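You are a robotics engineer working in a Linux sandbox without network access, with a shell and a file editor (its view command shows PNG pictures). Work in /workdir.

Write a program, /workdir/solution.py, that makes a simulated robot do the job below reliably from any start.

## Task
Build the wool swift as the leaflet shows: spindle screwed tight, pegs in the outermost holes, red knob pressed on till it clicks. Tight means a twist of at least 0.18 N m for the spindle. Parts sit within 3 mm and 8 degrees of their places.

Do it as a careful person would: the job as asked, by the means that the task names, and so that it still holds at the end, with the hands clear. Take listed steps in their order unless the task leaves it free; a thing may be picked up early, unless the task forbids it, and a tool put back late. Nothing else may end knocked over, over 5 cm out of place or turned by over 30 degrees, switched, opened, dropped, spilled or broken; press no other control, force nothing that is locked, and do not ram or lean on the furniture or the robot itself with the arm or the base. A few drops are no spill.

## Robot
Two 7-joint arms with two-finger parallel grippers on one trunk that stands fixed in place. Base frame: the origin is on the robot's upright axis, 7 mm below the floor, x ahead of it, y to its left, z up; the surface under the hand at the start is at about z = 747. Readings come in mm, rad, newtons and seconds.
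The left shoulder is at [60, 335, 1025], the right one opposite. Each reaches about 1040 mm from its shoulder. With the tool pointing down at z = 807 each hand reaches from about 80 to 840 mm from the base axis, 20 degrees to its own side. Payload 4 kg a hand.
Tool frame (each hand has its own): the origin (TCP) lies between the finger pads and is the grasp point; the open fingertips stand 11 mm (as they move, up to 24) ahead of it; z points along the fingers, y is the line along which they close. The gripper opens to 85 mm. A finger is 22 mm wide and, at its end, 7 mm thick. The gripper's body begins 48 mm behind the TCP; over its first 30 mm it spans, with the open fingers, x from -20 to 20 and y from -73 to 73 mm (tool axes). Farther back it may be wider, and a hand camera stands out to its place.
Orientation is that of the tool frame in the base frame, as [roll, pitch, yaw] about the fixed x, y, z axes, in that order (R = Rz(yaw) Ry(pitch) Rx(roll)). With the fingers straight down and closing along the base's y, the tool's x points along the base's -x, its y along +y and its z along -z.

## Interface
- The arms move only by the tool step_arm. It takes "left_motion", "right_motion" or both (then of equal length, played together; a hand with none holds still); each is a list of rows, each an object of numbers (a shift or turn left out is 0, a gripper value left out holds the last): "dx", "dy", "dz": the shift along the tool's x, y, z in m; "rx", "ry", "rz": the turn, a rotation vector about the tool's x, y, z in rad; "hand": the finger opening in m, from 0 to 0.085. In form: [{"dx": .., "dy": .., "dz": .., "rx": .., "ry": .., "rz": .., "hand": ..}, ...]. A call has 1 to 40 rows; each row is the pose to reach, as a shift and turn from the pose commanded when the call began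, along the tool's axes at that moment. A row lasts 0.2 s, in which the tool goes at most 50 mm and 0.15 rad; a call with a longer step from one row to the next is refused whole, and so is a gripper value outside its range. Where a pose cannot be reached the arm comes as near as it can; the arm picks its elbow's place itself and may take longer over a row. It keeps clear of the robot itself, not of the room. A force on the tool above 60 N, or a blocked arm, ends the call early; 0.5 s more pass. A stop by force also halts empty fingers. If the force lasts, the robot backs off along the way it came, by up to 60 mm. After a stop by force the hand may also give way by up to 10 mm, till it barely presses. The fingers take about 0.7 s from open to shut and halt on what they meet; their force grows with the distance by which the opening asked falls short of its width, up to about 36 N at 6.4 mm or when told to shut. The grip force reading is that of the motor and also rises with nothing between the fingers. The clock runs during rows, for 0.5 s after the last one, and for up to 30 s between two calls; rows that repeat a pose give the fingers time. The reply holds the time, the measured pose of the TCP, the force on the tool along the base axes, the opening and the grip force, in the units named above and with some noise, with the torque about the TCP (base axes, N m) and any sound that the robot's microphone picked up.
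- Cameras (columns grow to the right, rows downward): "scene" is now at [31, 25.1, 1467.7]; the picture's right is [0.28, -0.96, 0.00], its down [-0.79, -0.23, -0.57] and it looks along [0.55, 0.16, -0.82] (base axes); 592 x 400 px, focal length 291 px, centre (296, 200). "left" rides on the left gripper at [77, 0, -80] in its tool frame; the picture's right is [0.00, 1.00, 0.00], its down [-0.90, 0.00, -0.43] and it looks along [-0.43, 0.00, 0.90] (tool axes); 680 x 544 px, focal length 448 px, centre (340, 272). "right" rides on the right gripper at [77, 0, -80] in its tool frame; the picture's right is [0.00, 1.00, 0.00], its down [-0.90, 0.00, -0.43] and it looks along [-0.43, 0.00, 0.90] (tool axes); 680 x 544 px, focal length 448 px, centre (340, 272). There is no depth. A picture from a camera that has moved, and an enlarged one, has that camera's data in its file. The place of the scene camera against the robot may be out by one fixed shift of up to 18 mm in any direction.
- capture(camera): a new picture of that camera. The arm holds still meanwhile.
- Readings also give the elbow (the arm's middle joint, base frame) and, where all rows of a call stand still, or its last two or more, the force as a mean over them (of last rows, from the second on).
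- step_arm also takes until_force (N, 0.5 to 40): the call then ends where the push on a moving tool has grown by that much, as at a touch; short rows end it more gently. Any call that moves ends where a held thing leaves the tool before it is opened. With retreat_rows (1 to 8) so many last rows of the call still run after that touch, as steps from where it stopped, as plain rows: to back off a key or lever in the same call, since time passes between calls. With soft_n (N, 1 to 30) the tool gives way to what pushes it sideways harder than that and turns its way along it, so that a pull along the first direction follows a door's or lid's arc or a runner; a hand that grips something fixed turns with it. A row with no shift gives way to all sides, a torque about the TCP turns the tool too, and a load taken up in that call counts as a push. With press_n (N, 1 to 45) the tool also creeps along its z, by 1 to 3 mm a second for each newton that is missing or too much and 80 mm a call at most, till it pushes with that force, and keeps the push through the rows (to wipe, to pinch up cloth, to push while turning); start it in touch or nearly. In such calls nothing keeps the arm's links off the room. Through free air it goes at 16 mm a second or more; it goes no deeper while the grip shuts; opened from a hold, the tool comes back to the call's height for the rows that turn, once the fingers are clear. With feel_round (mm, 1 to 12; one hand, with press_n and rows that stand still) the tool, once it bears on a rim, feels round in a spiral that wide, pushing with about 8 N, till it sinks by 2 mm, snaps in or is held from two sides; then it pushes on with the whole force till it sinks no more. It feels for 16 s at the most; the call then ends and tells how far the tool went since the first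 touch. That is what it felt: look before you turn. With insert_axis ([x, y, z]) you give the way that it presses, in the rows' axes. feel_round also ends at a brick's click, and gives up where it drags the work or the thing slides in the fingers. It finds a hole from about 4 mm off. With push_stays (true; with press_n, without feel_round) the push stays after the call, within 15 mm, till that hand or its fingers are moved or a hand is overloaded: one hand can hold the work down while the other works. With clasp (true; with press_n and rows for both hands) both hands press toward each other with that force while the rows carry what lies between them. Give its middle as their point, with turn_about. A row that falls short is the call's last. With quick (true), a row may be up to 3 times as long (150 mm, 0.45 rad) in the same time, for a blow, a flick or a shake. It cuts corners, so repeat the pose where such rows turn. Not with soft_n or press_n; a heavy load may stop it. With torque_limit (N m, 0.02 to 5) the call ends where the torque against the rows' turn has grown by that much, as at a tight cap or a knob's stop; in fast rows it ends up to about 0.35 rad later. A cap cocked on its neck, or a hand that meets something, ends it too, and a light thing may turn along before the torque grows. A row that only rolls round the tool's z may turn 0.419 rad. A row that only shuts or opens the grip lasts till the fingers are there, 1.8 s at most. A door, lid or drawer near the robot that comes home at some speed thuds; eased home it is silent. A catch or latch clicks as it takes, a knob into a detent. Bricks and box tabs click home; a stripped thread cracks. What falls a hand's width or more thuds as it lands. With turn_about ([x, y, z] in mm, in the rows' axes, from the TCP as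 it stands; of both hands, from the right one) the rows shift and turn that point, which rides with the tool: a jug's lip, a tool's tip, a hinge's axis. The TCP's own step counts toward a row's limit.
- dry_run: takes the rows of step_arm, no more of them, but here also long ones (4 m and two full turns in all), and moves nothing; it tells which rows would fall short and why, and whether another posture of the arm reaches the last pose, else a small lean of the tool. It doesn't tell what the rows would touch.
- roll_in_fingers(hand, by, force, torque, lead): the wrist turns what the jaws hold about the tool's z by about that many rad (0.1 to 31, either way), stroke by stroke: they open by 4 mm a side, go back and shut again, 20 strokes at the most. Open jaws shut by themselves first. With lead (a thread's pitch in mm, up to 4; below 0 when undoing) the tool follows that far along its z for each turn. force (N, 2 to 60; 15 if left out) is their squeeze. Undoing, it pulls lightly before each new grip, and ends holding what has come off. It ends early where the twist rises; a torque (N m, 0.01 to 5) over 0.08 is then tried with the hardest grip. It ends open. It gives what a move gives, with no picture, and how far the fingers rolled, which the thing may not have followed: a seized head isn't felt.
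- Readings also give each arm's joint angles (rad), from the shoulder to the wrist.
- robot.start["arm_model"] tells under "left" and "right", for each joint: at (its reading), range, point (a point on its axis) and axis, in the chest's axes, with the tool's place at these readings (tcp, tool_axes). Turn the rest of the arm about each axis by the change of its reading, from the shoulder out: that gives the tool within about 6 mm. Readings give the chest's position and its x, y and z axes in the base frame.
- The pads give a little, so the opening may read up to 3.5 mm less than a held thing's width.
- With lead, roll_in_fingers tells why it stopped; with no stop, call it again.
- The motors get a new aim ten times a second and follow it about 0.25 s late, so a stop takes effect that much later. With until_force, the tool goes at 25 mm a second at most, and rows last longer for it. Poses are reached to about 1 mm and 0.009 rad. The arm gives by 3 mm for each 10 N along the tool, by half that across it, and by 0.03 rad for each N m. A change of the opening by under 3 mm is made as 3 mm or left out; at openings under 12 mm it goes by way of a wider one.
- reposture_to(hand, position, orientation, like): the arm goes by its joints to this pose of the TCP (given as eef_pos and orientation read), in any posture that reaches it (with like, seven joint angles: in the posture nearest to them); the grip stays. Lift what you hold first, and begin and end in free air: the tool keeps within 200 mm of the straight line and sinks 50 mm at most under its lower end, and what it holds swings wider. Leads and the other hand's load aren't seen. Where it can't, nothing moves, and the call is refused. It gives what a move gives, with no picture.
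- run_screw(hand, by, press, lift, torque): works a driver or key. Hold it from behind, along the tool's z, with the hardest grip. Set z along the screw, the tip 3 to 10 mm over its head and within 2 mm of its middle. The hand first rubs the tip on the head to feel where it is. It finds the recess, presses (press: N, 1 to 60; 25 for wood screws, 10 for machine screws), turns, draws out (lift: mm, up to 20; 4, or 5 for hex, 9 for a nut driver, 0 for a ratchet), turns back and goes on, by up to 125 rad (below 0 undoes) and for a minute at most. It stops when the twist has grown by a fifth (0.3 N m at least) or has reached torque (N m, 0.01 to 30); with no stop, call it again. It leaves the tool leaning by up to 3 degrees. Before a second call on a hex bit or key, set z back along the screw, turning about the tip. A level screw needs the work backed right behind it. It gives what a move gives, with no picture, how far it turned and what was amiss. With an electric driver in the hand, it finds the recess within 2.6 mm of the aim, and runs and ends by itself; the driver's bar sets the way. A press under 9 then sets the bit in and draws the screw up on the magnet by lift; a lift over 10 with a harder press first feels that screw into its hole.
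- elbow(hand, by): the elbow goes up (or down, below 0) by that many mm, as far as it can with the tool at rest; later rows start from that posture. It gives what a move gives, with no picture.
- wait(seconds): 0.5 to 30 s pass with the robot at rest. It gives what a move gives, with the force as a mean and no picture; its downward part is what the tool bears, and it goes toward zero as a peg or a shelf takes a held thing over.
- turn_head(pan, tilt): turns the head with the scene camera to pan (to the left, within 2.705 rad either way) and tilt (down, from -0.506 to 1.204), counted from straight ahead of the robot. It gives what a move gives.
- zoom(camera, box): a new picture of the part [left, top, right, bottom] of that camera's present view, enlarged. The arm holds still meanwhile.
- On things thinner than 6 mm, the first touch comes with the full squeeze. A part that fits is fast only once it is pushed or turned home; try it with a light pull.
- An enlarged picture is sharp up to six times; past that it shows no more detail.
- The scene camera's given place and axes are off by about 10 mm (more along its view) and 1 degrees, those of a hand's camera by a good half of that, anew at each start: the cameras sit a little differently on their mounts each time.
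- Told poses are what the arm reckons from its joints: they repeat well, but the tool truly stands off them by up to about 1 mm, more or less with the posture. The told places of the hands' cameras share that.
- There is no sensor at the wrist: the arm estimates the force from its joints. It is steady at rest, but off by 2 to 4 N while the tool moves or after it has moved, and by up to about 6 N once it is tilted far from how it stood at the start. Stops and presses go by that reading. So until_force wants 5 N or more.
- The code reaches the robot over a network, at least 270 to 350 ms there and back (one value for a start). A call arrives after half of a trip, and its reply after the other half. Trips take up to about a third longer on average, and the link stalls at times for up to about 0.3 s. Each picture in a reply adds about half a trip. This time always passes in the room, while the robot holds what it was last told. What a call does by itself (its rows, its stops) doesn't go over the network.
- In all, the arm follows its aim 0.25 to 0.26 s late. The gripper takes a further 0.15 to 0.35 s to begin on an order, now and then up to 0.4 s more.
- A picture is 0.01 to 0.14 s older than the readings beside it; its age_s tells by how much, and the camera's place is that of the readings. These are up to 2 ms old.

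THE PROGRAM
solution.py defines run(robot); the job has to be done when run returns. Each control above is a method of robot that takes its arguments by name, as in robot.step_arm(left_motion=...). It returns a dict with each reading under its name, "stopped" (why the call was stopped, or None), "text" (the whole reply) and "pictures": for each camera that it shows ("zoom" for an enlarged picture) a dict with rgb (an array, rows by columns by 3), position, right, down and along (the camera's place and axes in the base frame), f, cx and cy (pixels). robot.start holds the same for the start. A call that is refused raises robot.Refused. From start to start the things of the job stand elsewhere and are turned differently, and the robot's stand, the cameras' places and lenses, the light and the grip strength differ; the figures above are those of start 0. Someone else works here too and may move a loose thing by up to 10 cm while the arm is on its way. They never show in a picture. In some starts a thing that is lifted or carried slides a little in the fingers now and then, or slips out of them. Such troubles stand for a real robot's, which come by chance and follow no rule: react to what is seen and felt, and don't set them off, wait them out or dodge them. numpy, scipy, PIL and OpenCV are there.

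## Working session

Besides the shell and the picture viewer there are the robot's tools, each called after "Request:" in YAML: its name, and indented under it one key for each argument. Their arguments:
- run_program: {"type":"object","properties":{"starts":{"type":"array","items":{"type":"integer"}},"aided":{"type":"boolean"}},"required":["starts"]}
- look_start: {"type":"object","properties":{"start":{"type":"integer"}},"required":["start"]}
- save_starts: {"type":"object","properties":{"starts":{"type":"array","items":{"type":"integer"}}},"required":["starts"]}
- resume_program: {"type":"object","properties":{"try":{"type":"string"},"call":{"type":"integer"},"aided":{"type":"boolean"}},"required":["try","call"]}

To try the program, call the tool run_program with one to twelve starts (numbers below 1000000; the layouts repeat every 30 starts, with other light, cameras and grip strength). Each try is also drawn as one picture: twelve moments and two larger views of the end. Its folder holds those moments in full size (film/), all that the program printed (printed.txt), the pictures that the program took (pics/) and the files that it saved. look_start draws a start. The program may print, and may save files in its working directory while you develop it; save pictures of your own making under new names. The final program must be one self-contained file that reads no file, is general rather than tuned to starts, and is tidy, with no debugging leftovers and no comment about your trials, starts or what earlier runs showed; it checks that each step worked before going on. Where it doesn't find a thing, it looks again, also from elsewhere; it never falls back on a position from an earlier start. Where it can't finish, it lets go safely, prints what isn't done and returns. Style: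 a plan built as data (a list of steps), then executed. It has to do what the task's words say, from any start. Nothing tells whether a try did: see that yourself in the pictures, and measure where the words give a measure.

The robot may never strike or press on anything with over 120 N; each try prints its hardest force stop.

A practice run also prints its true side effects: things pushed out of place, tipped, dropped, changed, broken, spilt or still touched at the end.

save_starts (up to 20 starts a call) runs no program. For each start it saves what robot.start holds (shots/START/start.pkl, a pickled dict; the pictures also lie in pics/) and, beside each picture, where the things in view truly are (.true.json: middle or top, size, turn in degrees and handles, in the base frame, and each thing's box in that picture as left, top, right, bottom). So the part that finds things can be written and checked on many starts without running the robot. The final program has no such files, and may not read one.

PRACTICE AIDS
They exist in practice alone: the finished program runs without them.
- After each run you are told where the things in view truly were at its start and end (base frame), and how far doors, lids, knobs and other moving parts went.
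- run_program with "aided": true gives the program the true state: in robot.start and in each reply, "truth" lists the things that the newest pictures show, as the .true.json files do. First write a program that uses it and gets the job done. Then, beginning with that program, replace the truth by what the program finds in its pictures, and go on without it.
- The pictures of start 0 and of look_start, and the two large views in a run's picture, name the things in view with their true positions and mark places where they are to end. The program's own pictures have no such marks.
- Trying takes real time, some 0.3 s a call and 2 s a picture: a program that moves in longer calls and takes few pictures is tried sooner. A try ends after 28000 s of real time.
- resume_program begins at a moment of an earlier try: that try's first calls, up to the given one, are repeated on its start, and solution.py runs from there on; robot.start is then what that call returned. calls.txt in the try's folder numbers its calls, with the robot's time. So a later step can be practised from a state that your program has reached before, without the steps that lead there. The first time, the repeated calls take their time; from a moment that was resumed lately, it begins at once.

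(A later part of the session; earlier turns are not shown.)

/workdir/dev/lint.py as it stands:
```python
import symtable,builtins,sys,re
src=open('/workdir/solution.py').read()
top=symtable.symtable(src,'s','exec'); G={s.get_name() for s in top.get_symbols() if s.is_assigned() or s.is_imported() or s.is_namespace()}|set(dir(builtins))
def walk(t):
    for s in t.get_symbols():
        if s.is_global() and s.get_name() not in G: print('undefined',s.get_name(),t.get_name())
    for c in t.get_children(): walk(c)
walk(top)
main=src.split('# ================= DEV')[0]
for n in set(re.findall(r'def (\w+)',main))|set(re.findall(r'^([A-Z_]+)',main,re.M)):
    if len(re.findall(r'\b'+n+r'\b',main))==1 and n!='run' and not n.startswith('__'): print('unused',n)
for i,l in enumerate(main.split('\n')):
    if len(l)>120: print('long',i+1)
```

View /workdir/tmp/m.png

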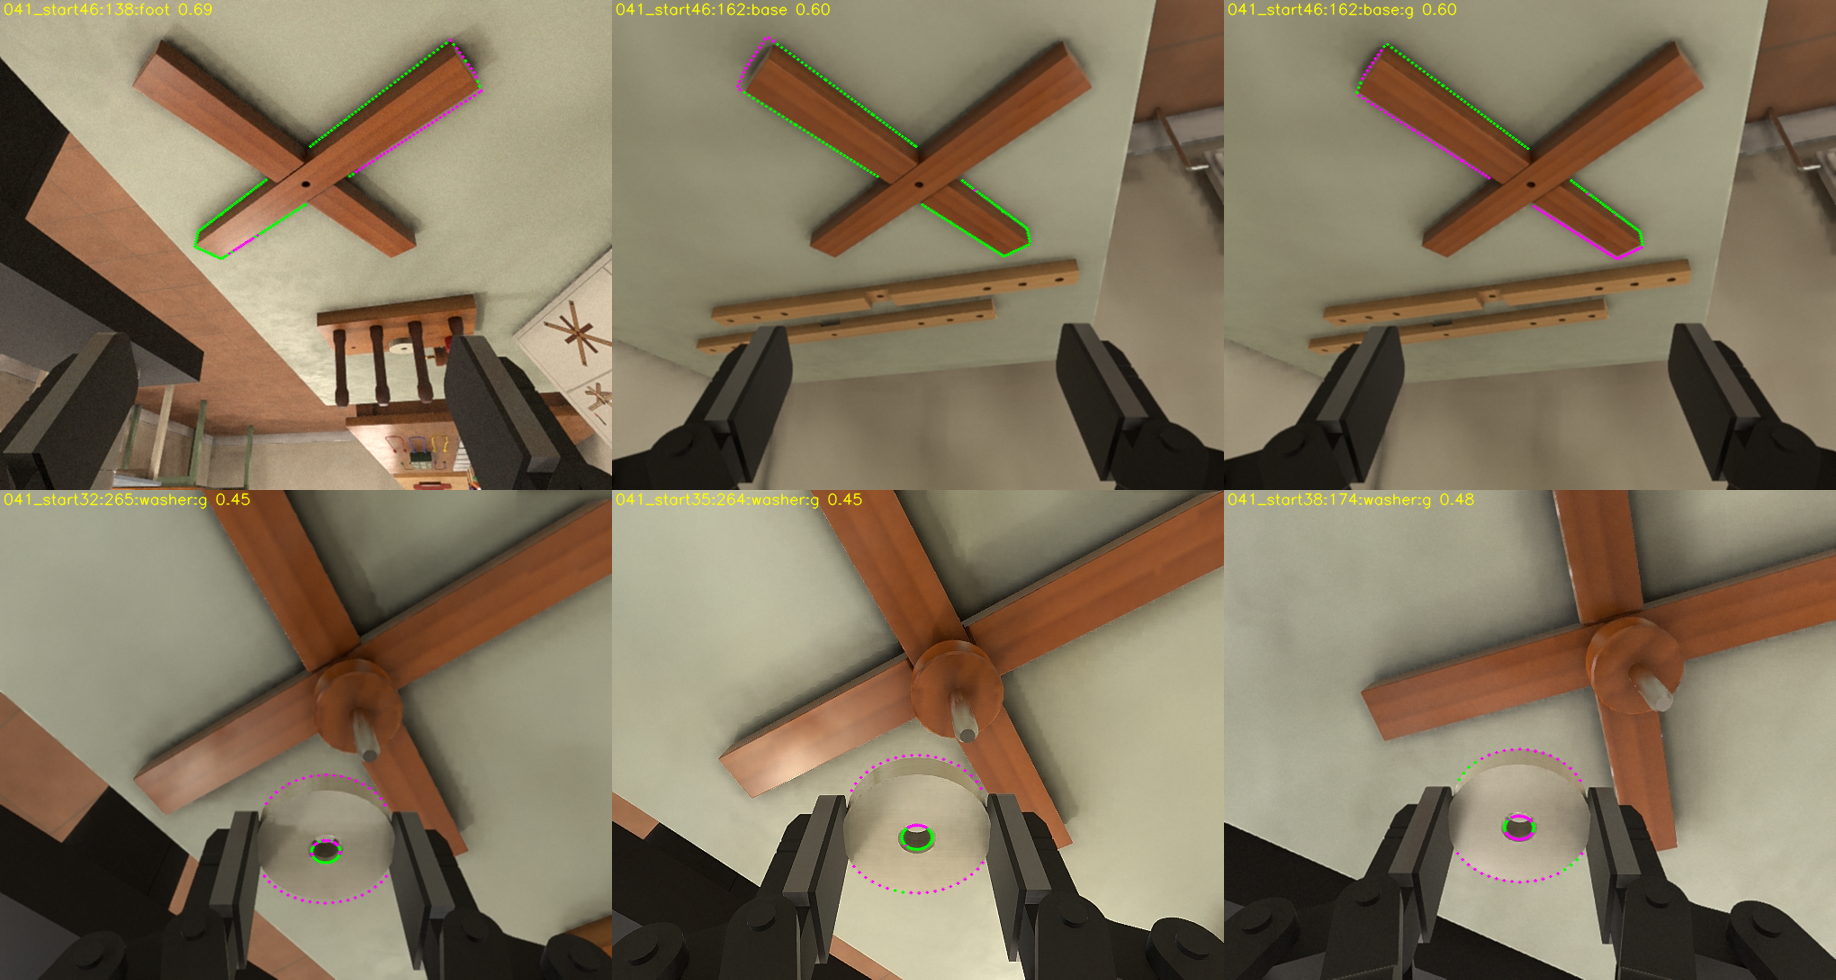

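```bash
cd /workdir && ls && wc -l src/*.py && cat dev/mk.sh && cat dev/suffix.py
```

```text
dev
pics
runs
shots
solution.py
src
start0
tmp
  152 src/a_geometry.py
  115 src/b_parts.py
  328 src/c_vision.py
  221 src/d_hand.py
  271 src/e_bench.py
  267 src/f_handling.py
  433 src/g_build.py
 1787 total
#!/bin/sh
cd /workdir; cat src/*.py dev/suffix.py > solution.py; [ -n "$1" ] && echo "del PLAN[$1:-1]" >> solution.py; python -c "import solution" && python dev/lint.py; wc -l solution.py


# ================= DEV ONLY =================
import pickle as _pk, time as _tm, traceback as _tb, os as _os
np.set_printoptions(precision=1, suppress=True, linewidth=200)
_S = dict(n=0, t=0, k=0)
_LOG = None
def _log(*a):
    global _LOG
    _LOG = _LOG or open('trace.txt', 'w')
    print('%d %.0f' % (_S['n'], _S['t']), *a, file=_LOG, flush=True)
def _ps(p): return '%s h%.1f t%.1f' % (p.p, p.heading, min(p.tilt, 180 - p.tilt))
class _Robot:
    def __init__(s, r): s.r = r; s.start = r.start; s.Refused = r.Refused
    def __getattr__(s, name):
        def f(**kw):
            _S['n'] += 1
            rep = getattr(s.r, name)(**kw)
            _S['t'] = rep.get('time', _S['t'])
            if 'truth' in rep and name in ('capture', 'zoom'): _S['truth'] = rep['truth']
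            side = 'left' if 'left_motion' in kw or kw.get('hand') == 'left' else 'right'
            if name in ('capture', 'zoom'): _S['pic'] = _S.get('pic', -1) + 1; return rep
            print(_S['n'], name, side[0], *np.round(np.degrees(rep[side + '_joint angles'])).astype(int), '|', *np.round(rep[side + '_eef_pos']).astype(int), '|', *np.round(rep[side + '_elbow']).astype(int), file=open('joints.txt', 'a'))
            ex = [l[:260] for l in rep['text'].split('\n') if not l.startswith(('time', 'left_', 'right_', 'chest', 'head', 'left joints', 'right joints'))]
            ex = [l.replace('the force on the tool changed by as much as was asked', 'touch') for l in ex]
            o = {k: v for k, v in kw.items() if 'motion' not in k and k != 'insert_axis'}
            m = kw.get(side + '_motion', [{}])
            if o or ex or m[0].get('hand') == 0: _log('   ', name[:4], side[0], rep[side + '_eef_pos'], 'F', rep[side + '_ft_force'], 'g', rep[side + '_finger_gap'], o or '', ex or '')
            return rep
        return f
_fit0 = fit
def fit(shape, guess, view, slack, covers=(), frame=None, reach=12):
    m = _fit0(shape, guess, view, slack, covers, frame, reach)
    _S.setdefault('all', []).append(m)
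    _S.setdefault('first', (guess, slack, covers, frame))
    if m.support >= _S.get('best', (Match(),))[0].support: _S['best'] = m, covers
    return m
def _wrap(cls, name, before=None, after=None):
    f = getattr(cls, name)
    def g(self, *a, **k):
        b = before(self, *a, **k) if before else None
        r = f(self, *a, **k)
        if after: after(self, b, r, *a, **k)
        return r
    setattr(cls, name, g)
def _draw(view, shape, m, covers, name):
    im = cv2.resize(np.clip((view.image ** (2 / 3))[..., ::-1], 0, 255).astype(np.uint8), None, fx=1.5, fy=1.5)
    p, n, r = outline(shape, m.pose, view, covers)
    if len(p):
        o, c = find_edges(view, p, n, r, shape.tint, 2)
        for q, ok in zip(view.project(p), (abs(o) < 1.6) & (c > .25)):
            cv2.circle(im, tuple(np.round(((q + .5) * 1.5 - .5) * 8).astype(int)), 10, (0, 255, 0) if ok else (255, 0, 255), -1, cv2.LINE_AA, 3)
    cv2.imwrite('fit_%03d_%s.jpg' % (_S['n'], name.replace(' ', '')), im, [cv2.IMWRITE_JPEG_QUALITY, 80])
def _b_check(self, part, *a, **k): _S['all'] = []; _S.pop('best', None); _S.pop('first', None); return part.pose, part.place
def _a_check(self, b, r, part, view, *a, **k):
    m, cov = _S['best']; m = min(_S['all'], key=lambda x: norm(x.pose.p - part.pose.p)) if r else m; held = part.carrier in self.hands
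    fr = part.carrier.pose if held else Pose()
    tr = ''
    T = [t for t in _S.get('truth', []) if norm(np.array(t['centre']) - m.pose @ part.shape.middle) < 30 and part.name.rstrip(' 1234').split()[-1] in t['name']]
    if T: tr = 'ERR %s' % min((m.pose @ part.shape.middle - t['centre'] for t in T), key=norm)
    _log('  see', part.name, 'HELD' if held else '', 'ok' if r else 'FAIL', '%.2f' % m.support, _ps(m.pose), 'd', (m.pose.p - b[0].p) @ fr.R, np.degrees(turn_vector(m.pose.R @ b[0].R.T)) @ fr.R, tr)
    g, sl, cv, f0 = _S['first']; pp = lambda p: p and (p.R, p.p); cc = lambda cs: [(pp(c.pose), c.boxes, c.depth) for c in cs]
    _pk.dump(dict(n=_S['n'], step=_S.get('title'), pic=_S['pic'], name=part.name, crossed=part.shape is not KIT[part.name], held=held, eye=pp(view.eye), tint=view.table_tint, vcov=cc(view.covers), guess=pp(g), slack=sl,
                  covers=cc(cv), frame=pp(f0), truth=T, pose=pp(m.pose), support=m.support, carrier=getattr(part.carrier, 'name', None), tool=pp(view.covers[0].pose)), open('checks.pkl', 'ab'))
    if m.support < 0.8: _draw(view, part.shape, m, cov, part.name)
_wrap(Bench, 'check', _b_check, _a_check)
_wrap(Bench, 'examine', None, lambda s, b, r, part, point, *a, **k: _log(' examine', part.name, point, r, _ps(part.pose) if r else '', _true(part)))
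_wrap(Handler, 'pick', lambda s, part, *a: _log(' pick', part.name), lambda s, b, r, part, *a: _log(' picked', r.side, _ps(r.pose), 'twist %.0f/%.0f' % (r.twist, r.posture(r.pose)[2])))
def _true(part):
    T = [t for t in _S.get('truth', []) if part.name.rstrip(' 1234').split()[-1] in t['name']]
    t = min(T, key=lambda t: norm(part.middle - t['centre']), default=None) if part.place else None
    return 'ERR %s yaw %.0f tilt %.0f' % (part.middle - t['centre'], t['yaw'], t['tilt']) if t else ''
_wrap(Builder, 'insert', lambda s, hand, *a: _log(' insert', hand.load.name), lambda s, b, r, hand, *a: _log(' inserted', _ps(hand.pose), np.array(s.misfit(hand.load)[:2])))
_wrap(Builder, 'measure', None, lambda s, b, r, part, *a: _log(' MEASURE', part.name, np.array(s.misfit(part)[:2])))
_wrap(Builder, 'choose_site', None, lambda s, b, r: _log(' site', _ps(r[0]), [p.name for p in r[1]], 'table %.1f' % s.table.height, [len(h.mounts) for h in s.hands], s.head_error.p))
_wrap(Hand, 'lower', None, lambda s, b, r, *a, **k: _log('   short %.1f' % r))
_carry0 = carry_out
def _state(b):
    return dict(parts={k: (p.place and (p.place.R, p.place.p), getattr(p.carrier, 'name', None) or getattr(p.carrier, 'side', None)) for k, p in b.parts.items()},
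                table=b.table and b.table.__dict__, head=(b.head_error.R, b.head_error.p), hands=[(h.mounts, h.table_tints, h.is_shut) for h in b.hands],
                poses=[(h.pose.R, h.pose.p, h.twist, h.gap) for h in b.hands])
def carry_out(builder, title, step, *arguments):
    _log('STEP', title, 'cpu %.0f' % _tm.process_time())
    _S['k'] += 1; _S['title'] = title
    if _S['k'] in (2,): _pk.dump(_state(builder), open('state%d.pkl' % _S['k'], 'wb'))
    def st(*a):
        try: return step(*a)
        except Trouble as e: _log('TROUBLE', e); _pk.dump(_state(builder), open('trouble%d.pkl' % _S['n'], 'wb')); raise
    if step is Builder.survey: Builder.survey = st
    return _carry0(builder, title, st, *arguments)
FAULTS = []
_play0 = Hand.play
def _play(self, start, poses, **options):
    F = self.load and _S['faults'].get(self.load.name)
    if F and not options:
        F[1] -= len(poses)
        if F[1] < 0:
            del _S['faults'][F[0]]; _play0(self, start, poses[:max(1, len(poses) + F[1])])
            _log('FAULT drop', F[0], _ps(self.load.pose))
            self.call("step_arm", **{f"{self.side}_motion": [{"hand": (self.gap + 14) / 1000}] * 4 + [{"hand": 0, "dz": -0.04 * (self.load.shape is PEG)}]})
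            raise Trouble('injected slip')
    return _play0(self, start, poses, **options)
Hand.play = _play
_run0 = run
def run(robot):
    rng = np.random.default_rng(int(robot.start['left_eef_pos'][0] * 10 + robot.start['pictures']['scene']['rgb'].mean()))
    _S['faults'] = {n: [n, rng.integers(4, 30)] for n in FAULTS}
    try: _run0(_Robot(robot))
    except Exception: _log(_tb.format_exc()); print('CRASH', _tb.format_exc()[-100:])
    _log('END cpu %.0f' % _tm.process_time())
```

```bash
cd /workdir && cat src/a_geometry.py src/b_parts.py
```

```text
"""Builds the wool swift in the leaflet's order. Lengths are in mm, angles in degrees."""
import copy
import itertools
import random
import re
from collections import deque
from contextlib import contextmanager, suppress
from dataclasses import dataclass

import cv2
import numpy as np
from scipy import ndimage
from scipy.spatial import KDTree
from scipy.spatial.transform import Rotation

# ---------------------------------------------------------------- geometry

UP = np.array([0.0, 0.0, 1.0])


class Trouble(Exception):
    """Something did not go as planned; the step may be tried again."""


class NoWay(Trouble):
    """No pose or path within reach and clear of everything was found."""


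class Stuck(Trouble):
    """An arm could not follow its path."""


class Pose:
    """A rigid placement: axes R and origin p."""

    def __init__(self, R=None, p=(0, 0, 0)):
        self.R = np.eye(3) if R is None else np.asarray(R, float)
        self.p = np.asarray(p, float)

    def __matmul__(self, other):
        if isinstance(other, Pose):
            return Pose(self.R @ other.R, self.R @ other.p + self.p)
        return np.asarray(other, float) @ self.R.T + self.p

    x = property(lambda self: self.R[:, 0])
    y = property(lambda self: self.R[:, 1])
    z = property(lambda self: self.R[:, 2])
    inv = property(lambda self: Pose(self.R.T, -self.R.T @ self.p))
    heading = property(lambda self: bearing(self.x))
    tilt = property(lambda self: angle_between(self.z, UP))

    def shifted(self, by):
        return Pose(self.R, self.p + by)

    def raised(self, by):
        return self.shifted(by * UP)

    def advanced(self, by):
        return self.shifted(by * self.z)

    def spun(self, angle):
        return self @ level((0, 0, 0), angle)

    def nudged(self, change):
        """Shifted (mm) and turned (rad) by six numbers, in its own axes."""
        return self @ Pose(turn(change[3:]), change[:3])


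def turn(vector):
    return cv2.Rodrigues(np.array(vector, float))[0]


def turn_vector(R):
    return Rotation.from_matrix(R).as_rotvec()


def norm(v):
    return np.linalg.norm(v, axis=-1)


def unit(v):
    return v / np.maximum(norm(v), 1e-9)[..., None]


def towards(heading):
    a = np.radians(heading)
    return np.stack([np.cos(a), np.sin(a), 0 * a], -1)


def bearing(v):
    return np.degrees(np.arctan2(v[1], v[0]))


def wrap(angle, period=360):
    return (angle + period / 2) % period - period / 2


def angle_between(a, b):
    return np.degrees(np.arccos(np.clip(unit(a) @ unit(b), -1, 1)))


def swing(a, b):
    """The least turn that takes direction a to direction b, as a vector."""
    return unit(np.cross(a, b)) * np.radians(angle_between(a, b))


def level(p, heading=0.0):
    return Pose(turn(UP * np.radians(heading)), p)


def pointing_down(p, heading, lean=0.0):
    """A tool pose with the camera's side towards heading; a positive lean raises the camera."""
    return level(p, heading) @ Pose(np.diag([1.0, -1, -1]) @ turn([0, np.radians(lean), 0]))


def blend(a, b, step, laps=0):
    """Poses on the straight way from a to b, at most a step apart, with so many extra turns about their z."""
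    tip = swing(a.z, b.z)
    rest = a.R.T @ turn(tip).T @ b.R
    roll = np.arctan2(rest[1, 0], rest[0, 0]) + 2 * np.pi * laps
    count = int(max(norm(b.p - a.p) / step, np.hypot(norm(tip), roll) / np.clip(step / 300, 0.05, 0.13))) + 1
    return [Pose(turn(tip * s) @ a.R @ turn(UP * roll * s), a.p + s * (b.p - a.p))
            for s in np.arange(1, count + 1) / count]


def box_distance(points, boxes):
    """Signed distance of each point to the nearest of the boxes, given as (low, high) corners."""
    out = np.maximum(boxes[:, 0] - points[:, None], points[:, None] - boxes[:, 1])
    return (norm(np.maximum(out, 0)) + np.minimum(out.max(-1), 0)).min(1)


def box_corners(boxes):
    return boxes[:, list(itertools.product((0, 1), repeat=3)), (0, 1, 2)].reshape(-1, 3)


@dataclass
class Cover:
    """Boxes that hide what is behind them; with an endless depth, also what is in front of them."""
    pose: Pose
    boxes: np.ndarray
    depth: float = 0.995

    def hides(self, eye, points):
        eye = self.pose.inv @ eye
        ray = (self.pose.inv @ points - eye + 1e-9)[:, None]
        a, b = (self.boxes[:, 0] - eye) / ray, (self.boxes[:, 1] - eye) / ray
        enter, leave = np.minimum(a, b).max(-1), np.maximum(a, b).min(-1)
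        return ((enter < leave) & (enter > 0) & (enter < self.depth)).any(1)


def grown(boxes, by):
    return boxes + np.array([[-by], [by]])


# ---------------------------------------------------------------- the kit

# Redness, yellowness and brightness beside the table's, then how far each of them strays.
DARK_WOOD = np.array([[0.45, 0.28, -0.65], [0.16, 0.35, 1.2]])
LIGHT_WOOD = np.array([[0.27, 0.27, -0.28], [0.08, 0.15, 0.8]])
BLOCK_WOOD = np.array([[0.41, 0.38, -0.55], [0.14, 0.25, 1.2]])
PEG_WOOD = np.array([[0.38, 0.12, -1.25], [0.22, 0.20, 0.4]])
WHITE = np.array([[0.04, 0.00, 0.15], [0.06, 0.10, 0.3]])
RED = np.array([[1.10, -0.06, -0.80], [0.33, 0.25, 1.0]])
BLACK = np.array([[0.02, -0.05, -1.40], [0.20, 0.30, 0.4]])
BARE_TABLE = np.array([[-0.01, 0.00, -0.10], [0.04, 0.09, 0.8]])
HOLE_STRAY = np.array([0.15, 0.25, 0.3])
TINT_AXES = np.array([[1, -1, 0], [0, 1, -1], [1 / 3, 1 / 3, 1 / 3]]).T

OUTER_HOLE = 210.0
ANY_HEADING = range(0, 360, 15)
QUARTERS = np.arange(0, 360, 90)


@dataclass(eq=False)
class Shape:
    """A part's form, with its origin under its middle and z up as it is fitted."""
    pieces: list                # convex pieces, each as its corners
    tint: np.ndarray
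    rims: list = ()             # the rims of its holes
    faint: list = ()            # more pieces, too faint to look for
    is_round: bool = False
    notch_up: bool = None
    rests: tuple = (0,)         # the rolls about its x in which it may lie on the table, the usual one first
    pinch: tuple = None         # the height and width where a round one is gripped, and how far the fingertips pass

    def __post_init__(self):
        pieces = [*self.pieces, *self.faint]
        self.corners = np.vstack(pieces)
        self.boxes = np.array([(piece.min(0), piece.max(0)) for piece in pieces])
        self.size = np.ptp(self.corners, axis=0)
        self.middle = UP * self.size[2] / 2
        if self.is_round:
            self.skin = np.vstack([np.vstack(spaced(*np.split(piece[::2], 2))) for piece in pieces])
        else:
            self.skin = np.array([p for box in self.boxes for p in itertools.product(*map(spaced, *box))])

    def width(self, grip):
        """How wide it is between the fingers of a tool that stands so in its frame."""
        return self.pinch[1] if self.is_round else abs(grip.y) @ self.size

    def resting(self, roll):
        """The pose in which it lies, rolled so far about its x, with its middle over the origin."""
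        pose = Pose(turn([np.radians(roll), 0, 0])) @ Pose(p=-self.middle)
        return pose.raised(-(pose @ self.corners)[:, 2].min())


def spaced(a, b):
    return np.linspace(a, b, int(np.max(abs(b - a)) / 10) + 2)


def ring(z, radius, x=0.0):
    return radius * towards(np.arange(32) * 360 / 32) + (x, 0, z)


def turned(*profile):
    """The pieces of a lathe-turned form, given by (height, radius) pairs."""
    return [np.vstack([ring(*a), ring(*b)]) for a, b in itertools.pairwise(profile) if b[0] > a[0]]


def slab(x0, x1, width, z0, z1):
    return box_corners(np.array([[(x0, -width / 2, z0), (x1, width / 2, z1)]], float))


def bar(length, height, tint, notch_up, bore, peg_holes=()):
    cuts = np.linspace(15.5, length / 2, 4)
    pieces = [slab(side * a, side * b, 30, 0, height) for a, b in itertools.pairwise(cuts) for side in (1, -1)]
    low, high = (0, height / 2) if notch_up else (height / 2, height)
    rims = [ring(z, bore / 2) for z in (high, low)]
    rims += [ring(z, 4.9, side * x) for z in (height, 0) for x in peg_holes for side in (1, -1)]
    return Shape(pieces + [slab(-15.5, 15.5, 30, low, high)], tint, rims, notch_up=notch_up, rests=(0, 90, 180))


BASE = bar(270, 18, DARK_WOOD, True, 12.0)
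FOOT = bar(270, 18, DARK_WOOD, False, 6.8)
LOWER_ARM = bar(460, 16, LIGHT_WOOD, True, 8.5, (130, 170, OUTER_HOLE))
UPPER_ARM = bar(460, 16, LIGHT_WOOD, False, 8.5, (130, 170, OUTER_HOLE))
SPINDLE = Shape(turned((0, 2.8), (13, 2.8), (13, 14.8), (23, 14.8), (26, 13), (31, 18.7), (53, 18.7)), DARK_WOOD,
                faint=turned((53, 4), (89, 4)), is_round=True, rests=(90,), pinch=(43, 38, 10))
WASHER = Shape(turned((0, 21.2), (9, 21.2)), WHITE, [ring(9, 4.25)], is_round=True, pinch=(4.5, 42, 3.5))
KNOB = Shape(turned((0, 11.2), (17, 11.2), (22, 7.3)), RED, [ring(0, 4.2)],
             is_round=True, rests=(0, 90, 180), pinch=(11, 22, 7))
PEG = Shape(turned((0, 3), (2, 4.5), (14, 4.5), (14, 9), (26, 9), (34, 7), (88, 7), (96, 9), (106, 9), (112, 5.5)),
            PEG_WOOD, is_round=True, rests=(90,), pinch=(60, 14, 16))
BLOCK = Shape([slab(-60, 60, 200, 0, 20)], BLOCK_WOOD)

PEGS = [f"peg {k + 1}" for k in range(4)]
KIT = {"lower arm": LOWER_ARM, "upper arm": UPPER_ARM, "base": BASE, "foot": FOOT, "block": BLOCK,
       "washer": WASHER, "knob": KNOB, **dict.fromkeys(PEGS, PEG), "spindle": SPINDLE}
PLACES_ON_BLOCK = {"washer": (31, 5, 20), "knob": (31, 72, 20),
                   **{name: (-34, y, 6) for name, y in zip(PEGS, (-75, -25, 25, 75))}}


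@dataclass(eq=False)
class Part:
    """A part and where it is: on its carrier (a hand or another part), or else in the room."""
    name: str
    shape: Shape
    place: Pose = None
    carrier: object = None

    pose = property(lambda self: self.carrier.pose @ self.place if self.carrier else self.place)
    middle = property(lambda self: self.pose @ self.shape.middle)
    skin = property(lambda self: self.pose @ self.shape.skin)
    held_width = property(lambda self: self.shape.width(self.place.inv))

    def put(self, pose, carrier=None):
        self.place, self.carrier = carrier.pose.inv @ pose if carrier else pose, carrier
```

```bash
cd /workdir && cat src/c_vision.py
```

```text
# ---------------------------------------------------------------- seeing

FOUND = 0.7         # the share of an outline that has to lie on a picture's edges
STILL_THERE = 0.45  # the same, for a thing that is seen where it should be
EDGE_BIAS = 0.3     # pixels by which outlines look shrunk


class View:
    """A picture and its camera."""

    def __init__(self, picture):
        axes = np.column_stack([picture[k] for k in ("right", "down", "along")])
        self.eye = Pose(Rotation.from_matrix(axes).as_matrix(), picture["position"])
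        self.f, self.centre = picture["f"], np.array([picture["cx"], picture["cy"]]) - 0.5
        self.image = cv2.GaussianBlur(np.asarray(picture["rgb"], np.float32) ** 1.5, (0, 0), 0.7) + 1
        self.size = np.array(self.image.shape[1::-1])
        self.table_tint, self.covers = 0.0, []

    def project(self, points):
        local = self.eye.inv @ points
        return self.f * local[..., :2] / np.maximum(local[..., 2:], 1e-3) + self.centre

    def faces(self, points):
        return ((points - self.eye.p) @ self.eye.z).min() > 15

    def shows(self, points, covers=()):
        """Which points are in the picture and not hidden."""
        pixels = self.project(points)
        seen = ((pixels > 3) & (pixels < self.size - 4)).all(-1)
        for cover in [*self.covers, *covers]:
            seen[seen] = ~cover.hides(self.eye.p, points[seen])
        return seen

    def share_shown(self, points, centre, covers):
        """The share of the points that is seen, where those near the centre count most."""
        return np.average(self.shows(points, covers), weights=(norm(points - centre) + 10) ** -2)

    def light(self, pixels):
        return cv2.remap(self.image, np.clip(pixels, -1, 9999).astype(np.float32), None, cv2.INTER_LINEAR,
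                         borderMode=cv2.BORDER_REPLICATE)

    def tints(self, pixels):
        """Redness, yellowness and brightness beside the table's, at a table of pixels."""
        return tints_of(self.light(pixels)) - self.table_tint

    def greenest_tint(self):
        """The tint of the table, which is the least red of the bright things."""
        tints = tints_of(cv2.blur(self.image, (7, 7))[::7, ::7].reshape(-1, 3))
        tints = tints[tints[:, 2] > np.percentile(tints[:, 2], 90) - 0.5]
        return np.median(tints[tints[:, 0] < np.percentile(tints[:, 0], 10) + 0.025], 0)


def tints_of(light):
    return np.log(light ** (2 / 3) + 10) @ TINT_AXES


def unlikeness(tints, model):
    return norm((tints - model[0]) / model[1])


def likeness(tints, model):
    return 1 / (1 + (unlikeness(tints, model) / 2.1) ** 8)


def along_loop(loop, pixels, spacing):
    """Evenly spaced points of a closed loop, with its outward normals in the picture."""
    sides = np.roll(pixels, -1, 0) - pixels
    run = np.r_[0, np.cumsum(norm(sides))]
    at = np.arange(spacing / 2, run[-1], spacing)
    k = np.searchsorted(run, at) - 1
    share = (at - run[k]) / (run[k + 1] - run[k])
    normals = unit(sides[k, ::-1] * (1, -1))
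    normals *= np.sign(np.sum(normals * (pixels[k] - pixels.mean(0))))
    return loop[k] + share[:, None] * (np.roll(loop, -1, 0)[k] - loop[k]), normals


def outline(shape, pose, view, covers):
    """Points on the visible silhouette and hole rims, normals away from the material, and which are rims."""
    mask = np.zeros(view.size[::-1], np.uint8)
    found = [(np.zeros((0, 3)), np.zeros((0, 2)))]
    for corners in filter(view.faces, (pose @ piece for piece in shape.pieces)):
        pixels = view.project(corners)
        hull = cv2.convexHull(pixels.astype(np.float32), returnPoints=False)[:, 0]
        cv2.fillConvexPoly(mask, np.round(pixels[hull] * 16).astype(np.int32), 1, shift=4)
        found.append(along_loop(corners[hull], pixels[hull], np.clip(norm(np.ptp(pixels, axis=0)) / 25, 2, 9)))
    edges = sum(len(points) for points, _ in found)
    found += [along_loop(rim, view.project(rim), 2.0) for rim in filter(view.faces, (pose @ r for r in shape.rims))]
    points, normals = map(np.vstack, zip(*found))
    is_rim = np.arange(len(points)) >= edges
    normals[is_rim] *= -1
    x, y = np.clip(np.round(view.project(points) + 2 * normals), 0, view.size - 1).astype(int).T
    keep = mask[y, x] == 0
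    keep[is_rim] = view.shows(points[is_rim], [Cover(pose, shape.boxes)])
    keep[keep] = view.shows(points[keep], [*covers, Cover(pose, shape.boxes[len(shape.pieces):], np.inf)])
    return points[keep], normals[keep], is_rim[keep]


def find_edges(view, points, normals, is_rim, tint, reach):
    """How far along each normal the material really ends (pixels), and how clearly (0 to 1)."""
    pixels, normals = view.project(points)[:, None], normals[:, None]
    stray = np.where(is_rim[:, None], HOLE_STRAY, tint[1])[:, None]
    steps = np.arange(-reach - 3, reach + 4)
    tints = view.tints(pixels + steps[:, None] * normals)
    inner, outer = tints[:, :-6], tints[:, 6:]
    drop = (inner - outer) / HOLE_STRAY
    leaving = np.where(is_rim[:, None], norm(drop) + drop[..., 2], unlikeness(outer, tint) - unlikeness(inner, tint))
    change = norm((tints[:, 4:-2] - tints[:, 2:-4]) / stray)
    clarity = likeness(inner, tint) * np.clip(leaving / 0.7, 0, 1) * change ** 2 / (change ** 2 + 0.25)
    best = np.argmax(clarity * (1 - 0.25 * (steps[3:-3] / reach) ** 2), 1)

    near = (best - reach)[:, None] + np.linspace(-3, 3, 25)
    colours = view.light(pixels + near[..., None] * normals)
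    colours = colours / colours.mean(1, keepdims=True) @ TINT_AXES / stray
    colours -= colours[:, -1:]
    material = np.sum(colours * colours[:, :1], -1) / (norm(colours[:, :1]) ** 2 + 1e-6)
    halfway = near[:, 0] + 0.25 * (np.clip(3 * material - 1, 0, 1).sum(1) - 0.5)
    return halfway + EDGE_BIAS, clarity[np.arange(len(best)), best]


def compare(shape, pose, view, covers, frame, reach):
    """How far the picture's edges lie off the outline, how clear they are, and how the outline would move
    (pixels) if the shape were nudged in the frame's axes or looked a little fatter."""
    points, normals, is_rim = outline(shape, pose, view, covers)
    if len(points) < 10:
        return None
    local = view.eye.inv @ points
    depth = local[:, 2:]
    pull = view.f / depth * np.c_[normals, -np.sum(normals * local[:, :2] / depth, 1)] @ view.eye.R.T @ frame.R
    fatter = np.hypot(1 if shape.is_round else 0.2, 0.2 * view.f / depth)
    slopes = np.c_[pull, np.cross(frame.inv @ points, pull), fatter]
    return *find_edges(view, points, normals, is_rim, shape.tint, reach), slopes


@dataclass
class Match:
    """Where a thing was seen, and which share of its outline agrees with that."""
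    pose: Pose = None
    support: float = 0.0


def fit(shape, guess, views, slack, covers=(), frame=None, reach=12):
    """Moves a shape from the guess till its outline lies on the edges in the pictures.

    slack tells how far it may be off along and about the axes of the frame, which is given in the shape's own.
    """
    frame = frame or guess.inv @ level(guess @ shape.middle, guess.heading)
    spread = np.r_[slack[:3], np.radians(slack[3:]), 1]
    state = np.zeros(7)
    for reach in [max(3, round(reach * 0.7 ** k)) for k in (0, 0, 1, 2, 3, 4, 6, 8)] + [2]:
        pose = guess @ frame.nudged((state * spread)[:6]) @ frame.inv
        found = [compare(shape, pose, view, covers, pose @ frame, reach) for view in views]
        if None in found or min(clarity.mean() for _, clarity, _ in found) < 0.1:
            return Match(guess)
        offsets, clarity, slopes = map(np.concatenate, zip(*found))
        offsets -= state[6] * slopes[:, 6]
        step, scaled = np.zeros(7), slopes * spread
        # Neighbouring points err alike, so many tell little more than a dozen.
        weights = clarity / max(reach, 3) / (1 + clarity.sum() / len(views) / 12)
        for scale in np.maximum(1.0, reach / np.array([1, 1.5, 2, 3])):
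            weighed = scaled.T * weights / (1 + ((offsets - scaled @ step) / scale) ** 2) ** 2
            step = np.linalg.solve(weighed @ scaled + np.eye(7), weighed @ offsets - state)
        state += step
    agrees = (abs(offsets) < np.maximum(1.6, 0.5 * norm(slopes[:, :3]))) & (clarity > 0.25)
    shares = [part.mean() for part in np.split(agrees, np.cumsum([len(each[0]) for each in found[:-1]], dtype=int))]
    # A bar's long edges agree wherever it is slid along them, so the looser of x and y needs support of its own.
    ways = unit(slopes[:, :2])[:, spread[:2] >= max(1, *spread[:2])] ** 2
    return Match(pose, min([*shares, *(0.15 + agrees @ ways / (ways.sum(0) + 3))]))


def best_match(matches, enough=0.85):
    """The best of the matches; it looks no further once one is good enough."""
    best = Match()
    for match in matches:
        best = max(match, best, key=lambda m: m.support)
        if best.support >= enough:
            break
    return best


def nearby(slack):
    """Shifts to start a fit from, the smallest first."""
    shifts = itertools.product(*[(0, -1.5 * s, 1.5 * s) if s >= 3 else (0,) for s in slack[:3]])
    return sorted(np.array(list(shifts)), key=norm)


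def tool_in_picture(view, tool):
    """Where the picture shows the tool, by the black rubber faces of its open fingers."""
    rim = [(11, -26, 0), *((6.7, 7.2, 0) + 4.3 * towards(np.linspace(0, 90, 6)))]
    pad = np.array([(side * x, y, z) for x, z, _ in rim for side in (1, -1) for y in (42.75, 44.35)])
    pads, roots = Shape([pad, pad * (1, -1, 1)], BLACK), np.array([[(-15, -50, -30), (15, 50, -22)]])

    def fit_pads(match):
        for reach in (30, 10):
            match = fit(pads, match.pose, [view], (5, 5, 5, 1, 1, 1), [Cover(match.pose, roots)], Pose(), reach)
        return match

    return best_match(fit_pads(Match(tool @ Pose(p=shift))) for shift in nearby((4, 4, 4)))


def camera_error(views, bars, shift):
    """What puts a camera right, so that its views show the bars where they are; the shift does so roughly."""
    whole = Shape([bar.pose @ piece for bar in bars for piece in bar.shape.pieces], DARK_WOOD)
    views = sorted(views, key=lambda view: -view.shows(whole.corners).sum())[:2]
    pose = Pose(p=-shift)
    for reach in (20, 10):
        pose = fit(whole, pose, views, (20, 20, 20, 2, 2, 2), frame=views[0].eye, reach=reach).pose
    return pose.inv


def shows_notch(view, shape, pose):
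    """Whether the upper face of a bar is broken by the dark lines of a notch."""
    x, y = np.meshgrid(np.arange(-40, 40, 0.5), (-9, -7, 7, 9))
    light = view.tints(view.project(pose @ np.dstack([x, y, 0 * x + shape.size[2] * (pose.tilt < 90)])))[..., 2]
    dips = ndimage.uniform_filter1d(ndimage.grey_closing(light, (1, 90)) - light, 4)
    return np.sort(dips[:, 30:130].max(1))[1] > 0.11


def recognise(shape, guess, views, slack, covers):
    """A fit in which the notch counts too, since a bar's outline is much the same either way up."""
    match = fit(shape, guess, views, slack, covers)
    if shape.notch_up is not None and abs(match.pose.z[2]) > 0.7:
        is_up = shape.notch_up == (match.pose.tilt < 90)
        if all(shows_notch(view, shape, match.pose) != is_up for view in views):
            match.support *= 0.4
    return match


def top_view(view, low, high, height, cell):
    """The tints on a level plane, on a grid from low to high (x, y), where they are seen, and the grid."""
    x, y = np.mgrid[low[0]:high[0]:cell, low[1]:high[1]:cell]
    grid = np.dstack([x, y, np.full(x.shape, height)])
    return view.tints(view.project(grid)), view.shows(grid), grid


class Table:
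    """The table top as some views show it, and the other things that stand on it, as points to keep off."""
    LOW, HIGH, CELL = np.array([100, -950]), np.array([1300, 1000]), 5.0

    def __init__(self, views, height, covers=()):
        self.height = height
        bare = other = False
        for view in views:
            tints, seen, grid = top_view(view, self.LOW, self.HIGH, height, self.CELL)
            bare = bare | seen & (unlikeness(cv2.blur(tints, (3, 3)), BARE_TABLE) < 1)
            other = other | view.shows(grid, covers)
        labels, count = ndimage.label(ndimage.binary_opening(bare, iterations=2))
        if not count:
            raise Trouble("the table is not in sight")
        cells = np.argwhere(labels.T == 1 + np.argmax(np.bincount(labels.ravel())[1:])).astype(np.int32)
        top = cv2.fillConvexPoly(np.zeros(bare.shape, np.uint8), cv2.convexHull(cells), 1)
        self.inset = ndimage.distance_transform_edt(top) * self.CELL
        self.bounds = grid[top > 0].min(0), grid[top > 0].max(0)
        whole = np.flatnonzero(top.sum(1) > 0.95 * top.sum(1).max())
        self.left_edge = grid[whole, -1 - top[whole, ::-1].argmax(1), :2].T
        other = ndimage.binary_opening(other & ~bare & (self.inset > 20), np.ones((9, 9)))
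        # Such a thing may rise as steeply as the leaflet does from its front edge, right up to its sides.
        rise = ndimage.maximum_filter(20 + 2.2 * self.CELL * np.cumsum(other, 0), (3, 25))
        rise, heights = rise * ndimage.maximum_filter(other, (3, 7)), np.arange(10, 300, 20)
        solid = rise[::3, ::3, None] > heights
        self.clutter = (grid[::3, ::3, None] + heights[:, None] * UP)[solid & ~ndimage.binary_erosion(solid)]

    def settled(self, shape, pose):
        """The pose, made to lie right on the table if it nearly does."""
        flat = level(pose.p, pose.heading) if pose.tilt < 8 else pose
        gap = (flat @ shape.corners)[:, 2].min() - self.height
        return flat.raised(-gap) if gap < 3 else pose

    def bears(self, points, margin=0.0):
        """Which points lie over the table, so far from its edges."""
        cells = np.clip((points[..., :2] - self.LOW) / self.CELL + 0.5, 0, np.array(self.inset.shape) - 1).astype(int)
        return self.inset[cells[..., 0], cells[..., 1]] > margin


def likely_places(shape, rest, view, table, bounds, covers):
    """Level frames, on the table or on what covers it, in which something of this footprint and colour may rest."""
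    cell, middle = 2.0 if shape.is_round else 3.0, rest @ shape.middle
    tints, seen, grid = top_view(view, *bounds, table.height + middle[2], cell)
    like = np.where(seen, likeness(tints, shape.tint), 0.3).astype(np.float32)
    half = int(norm(shape.size) / 2 / cell) + 8
    best, headings = np.zeros(like.shape), np.zeros(like.shape)
    for heading in range(0, 180, 12 if shape.is_round else 2):
        stamp = np.zeros((2 * half + 1,) * 2, np.uint8)
        for piece in shape.pieces:
            flat = (level((0, 0, 0), heading) @ rest @ piece)[:, 1::-1] / cell + half
            cv2.fillConvexPoly(stamp, cv2.convexHull(np.round(flat * 16).astype(np.int32)), 1, shift=4)
        away = cv2.distanceTransform(1 - stamp, cv2.DIST_L2, 3) * cell
        around = (away > 4) & (away < 14)
        for half_turns in (0, 1) if shape.is_round else (0,):
            score = cv2.filter2D(like, -1, np.rot90(stamp / stamp.sum() - around / around.sum(), 2 * half_turns))
            headings[score > best] = heading + 180 * half_turns
            best = np.maximum(best, score)
    peaks = (best == ndimage.maximum_filter(best, 15)) & (best > 0.2)
    peaks[peaks] = table.bears(grid[peaks])
    places = []
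    for k in np.argsort(-best[peaks]):
        ray = view.eye.p - grid[peaks][k]
        lifted = grid[peaks][k] + np.outer(range(0, 100, 10), ray / ray[2])
        places += [level(point - middle, headings[peaks][k]) for point in lifted[view.shows(lifted, covers)][:1]]
    return places[:5]


def search(part, view, table, bounds, covers):
    """Matches of a loose part that lies somewhere on the table in this picture, the best first."""
    shape, matches = part.shape, []
    for roll in shape.rests if part.place else shape.rests[:1]:
        rest = shape.resting(roll)
        slack = (8, 8, 12, 6, 6 * (roll != 90), 15) if shape.is_round else (8, 8, 15, 0, 3, 4)
        slides = [Pose(p=(x, 0, 0)) for x in ((0,) if shape.is_round else (0, 20, -20, 40, -40))]
        for place in likely_places(shape, rest, view, table, bounds, covers):
            for guess in [place.spun(end) @ rest for end in ((0, 180) if roll == 90 else (0,))]:
                matches.append(best_match(recognise(shape, guess @ slide, [view], slack, covers) for slide in slides))
    return sorted(matches, key=lambda match: -match.support)


def triangulate(shape, sightings, views, covers):
    """The best match in two views of a part that was sighted in the first, and may lie or lean on something."""
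    def matches(rise, roll, pitch):
        for pose in sightings:
            middle = pose @ shape.middle
            ray, lean = views[0].eye.p - middle, np.radians([roll, pitch]) @ towards(pose.heading + QUARTERS[:2])
            guess = Pose(turn(lean), middle + rise / ray[2] * ray) @ pose.shifted(-middle)
            yield recognise(shape, guess, views, (8, 8, 8, 8 if shape.is_round or roll else 3, 8, 10), covers)

    leans = [(25, 0), (-25, 0)] if shape.is_round else [(0, 8), (0, -8), (30, 0), (-30, 0)]
    return best_match(best_match(matches(rise, *lean), enough=1)
                      for lean in [(0, 0), *leans] for rise in (0, 10, -10, 20, 30, 45))
```

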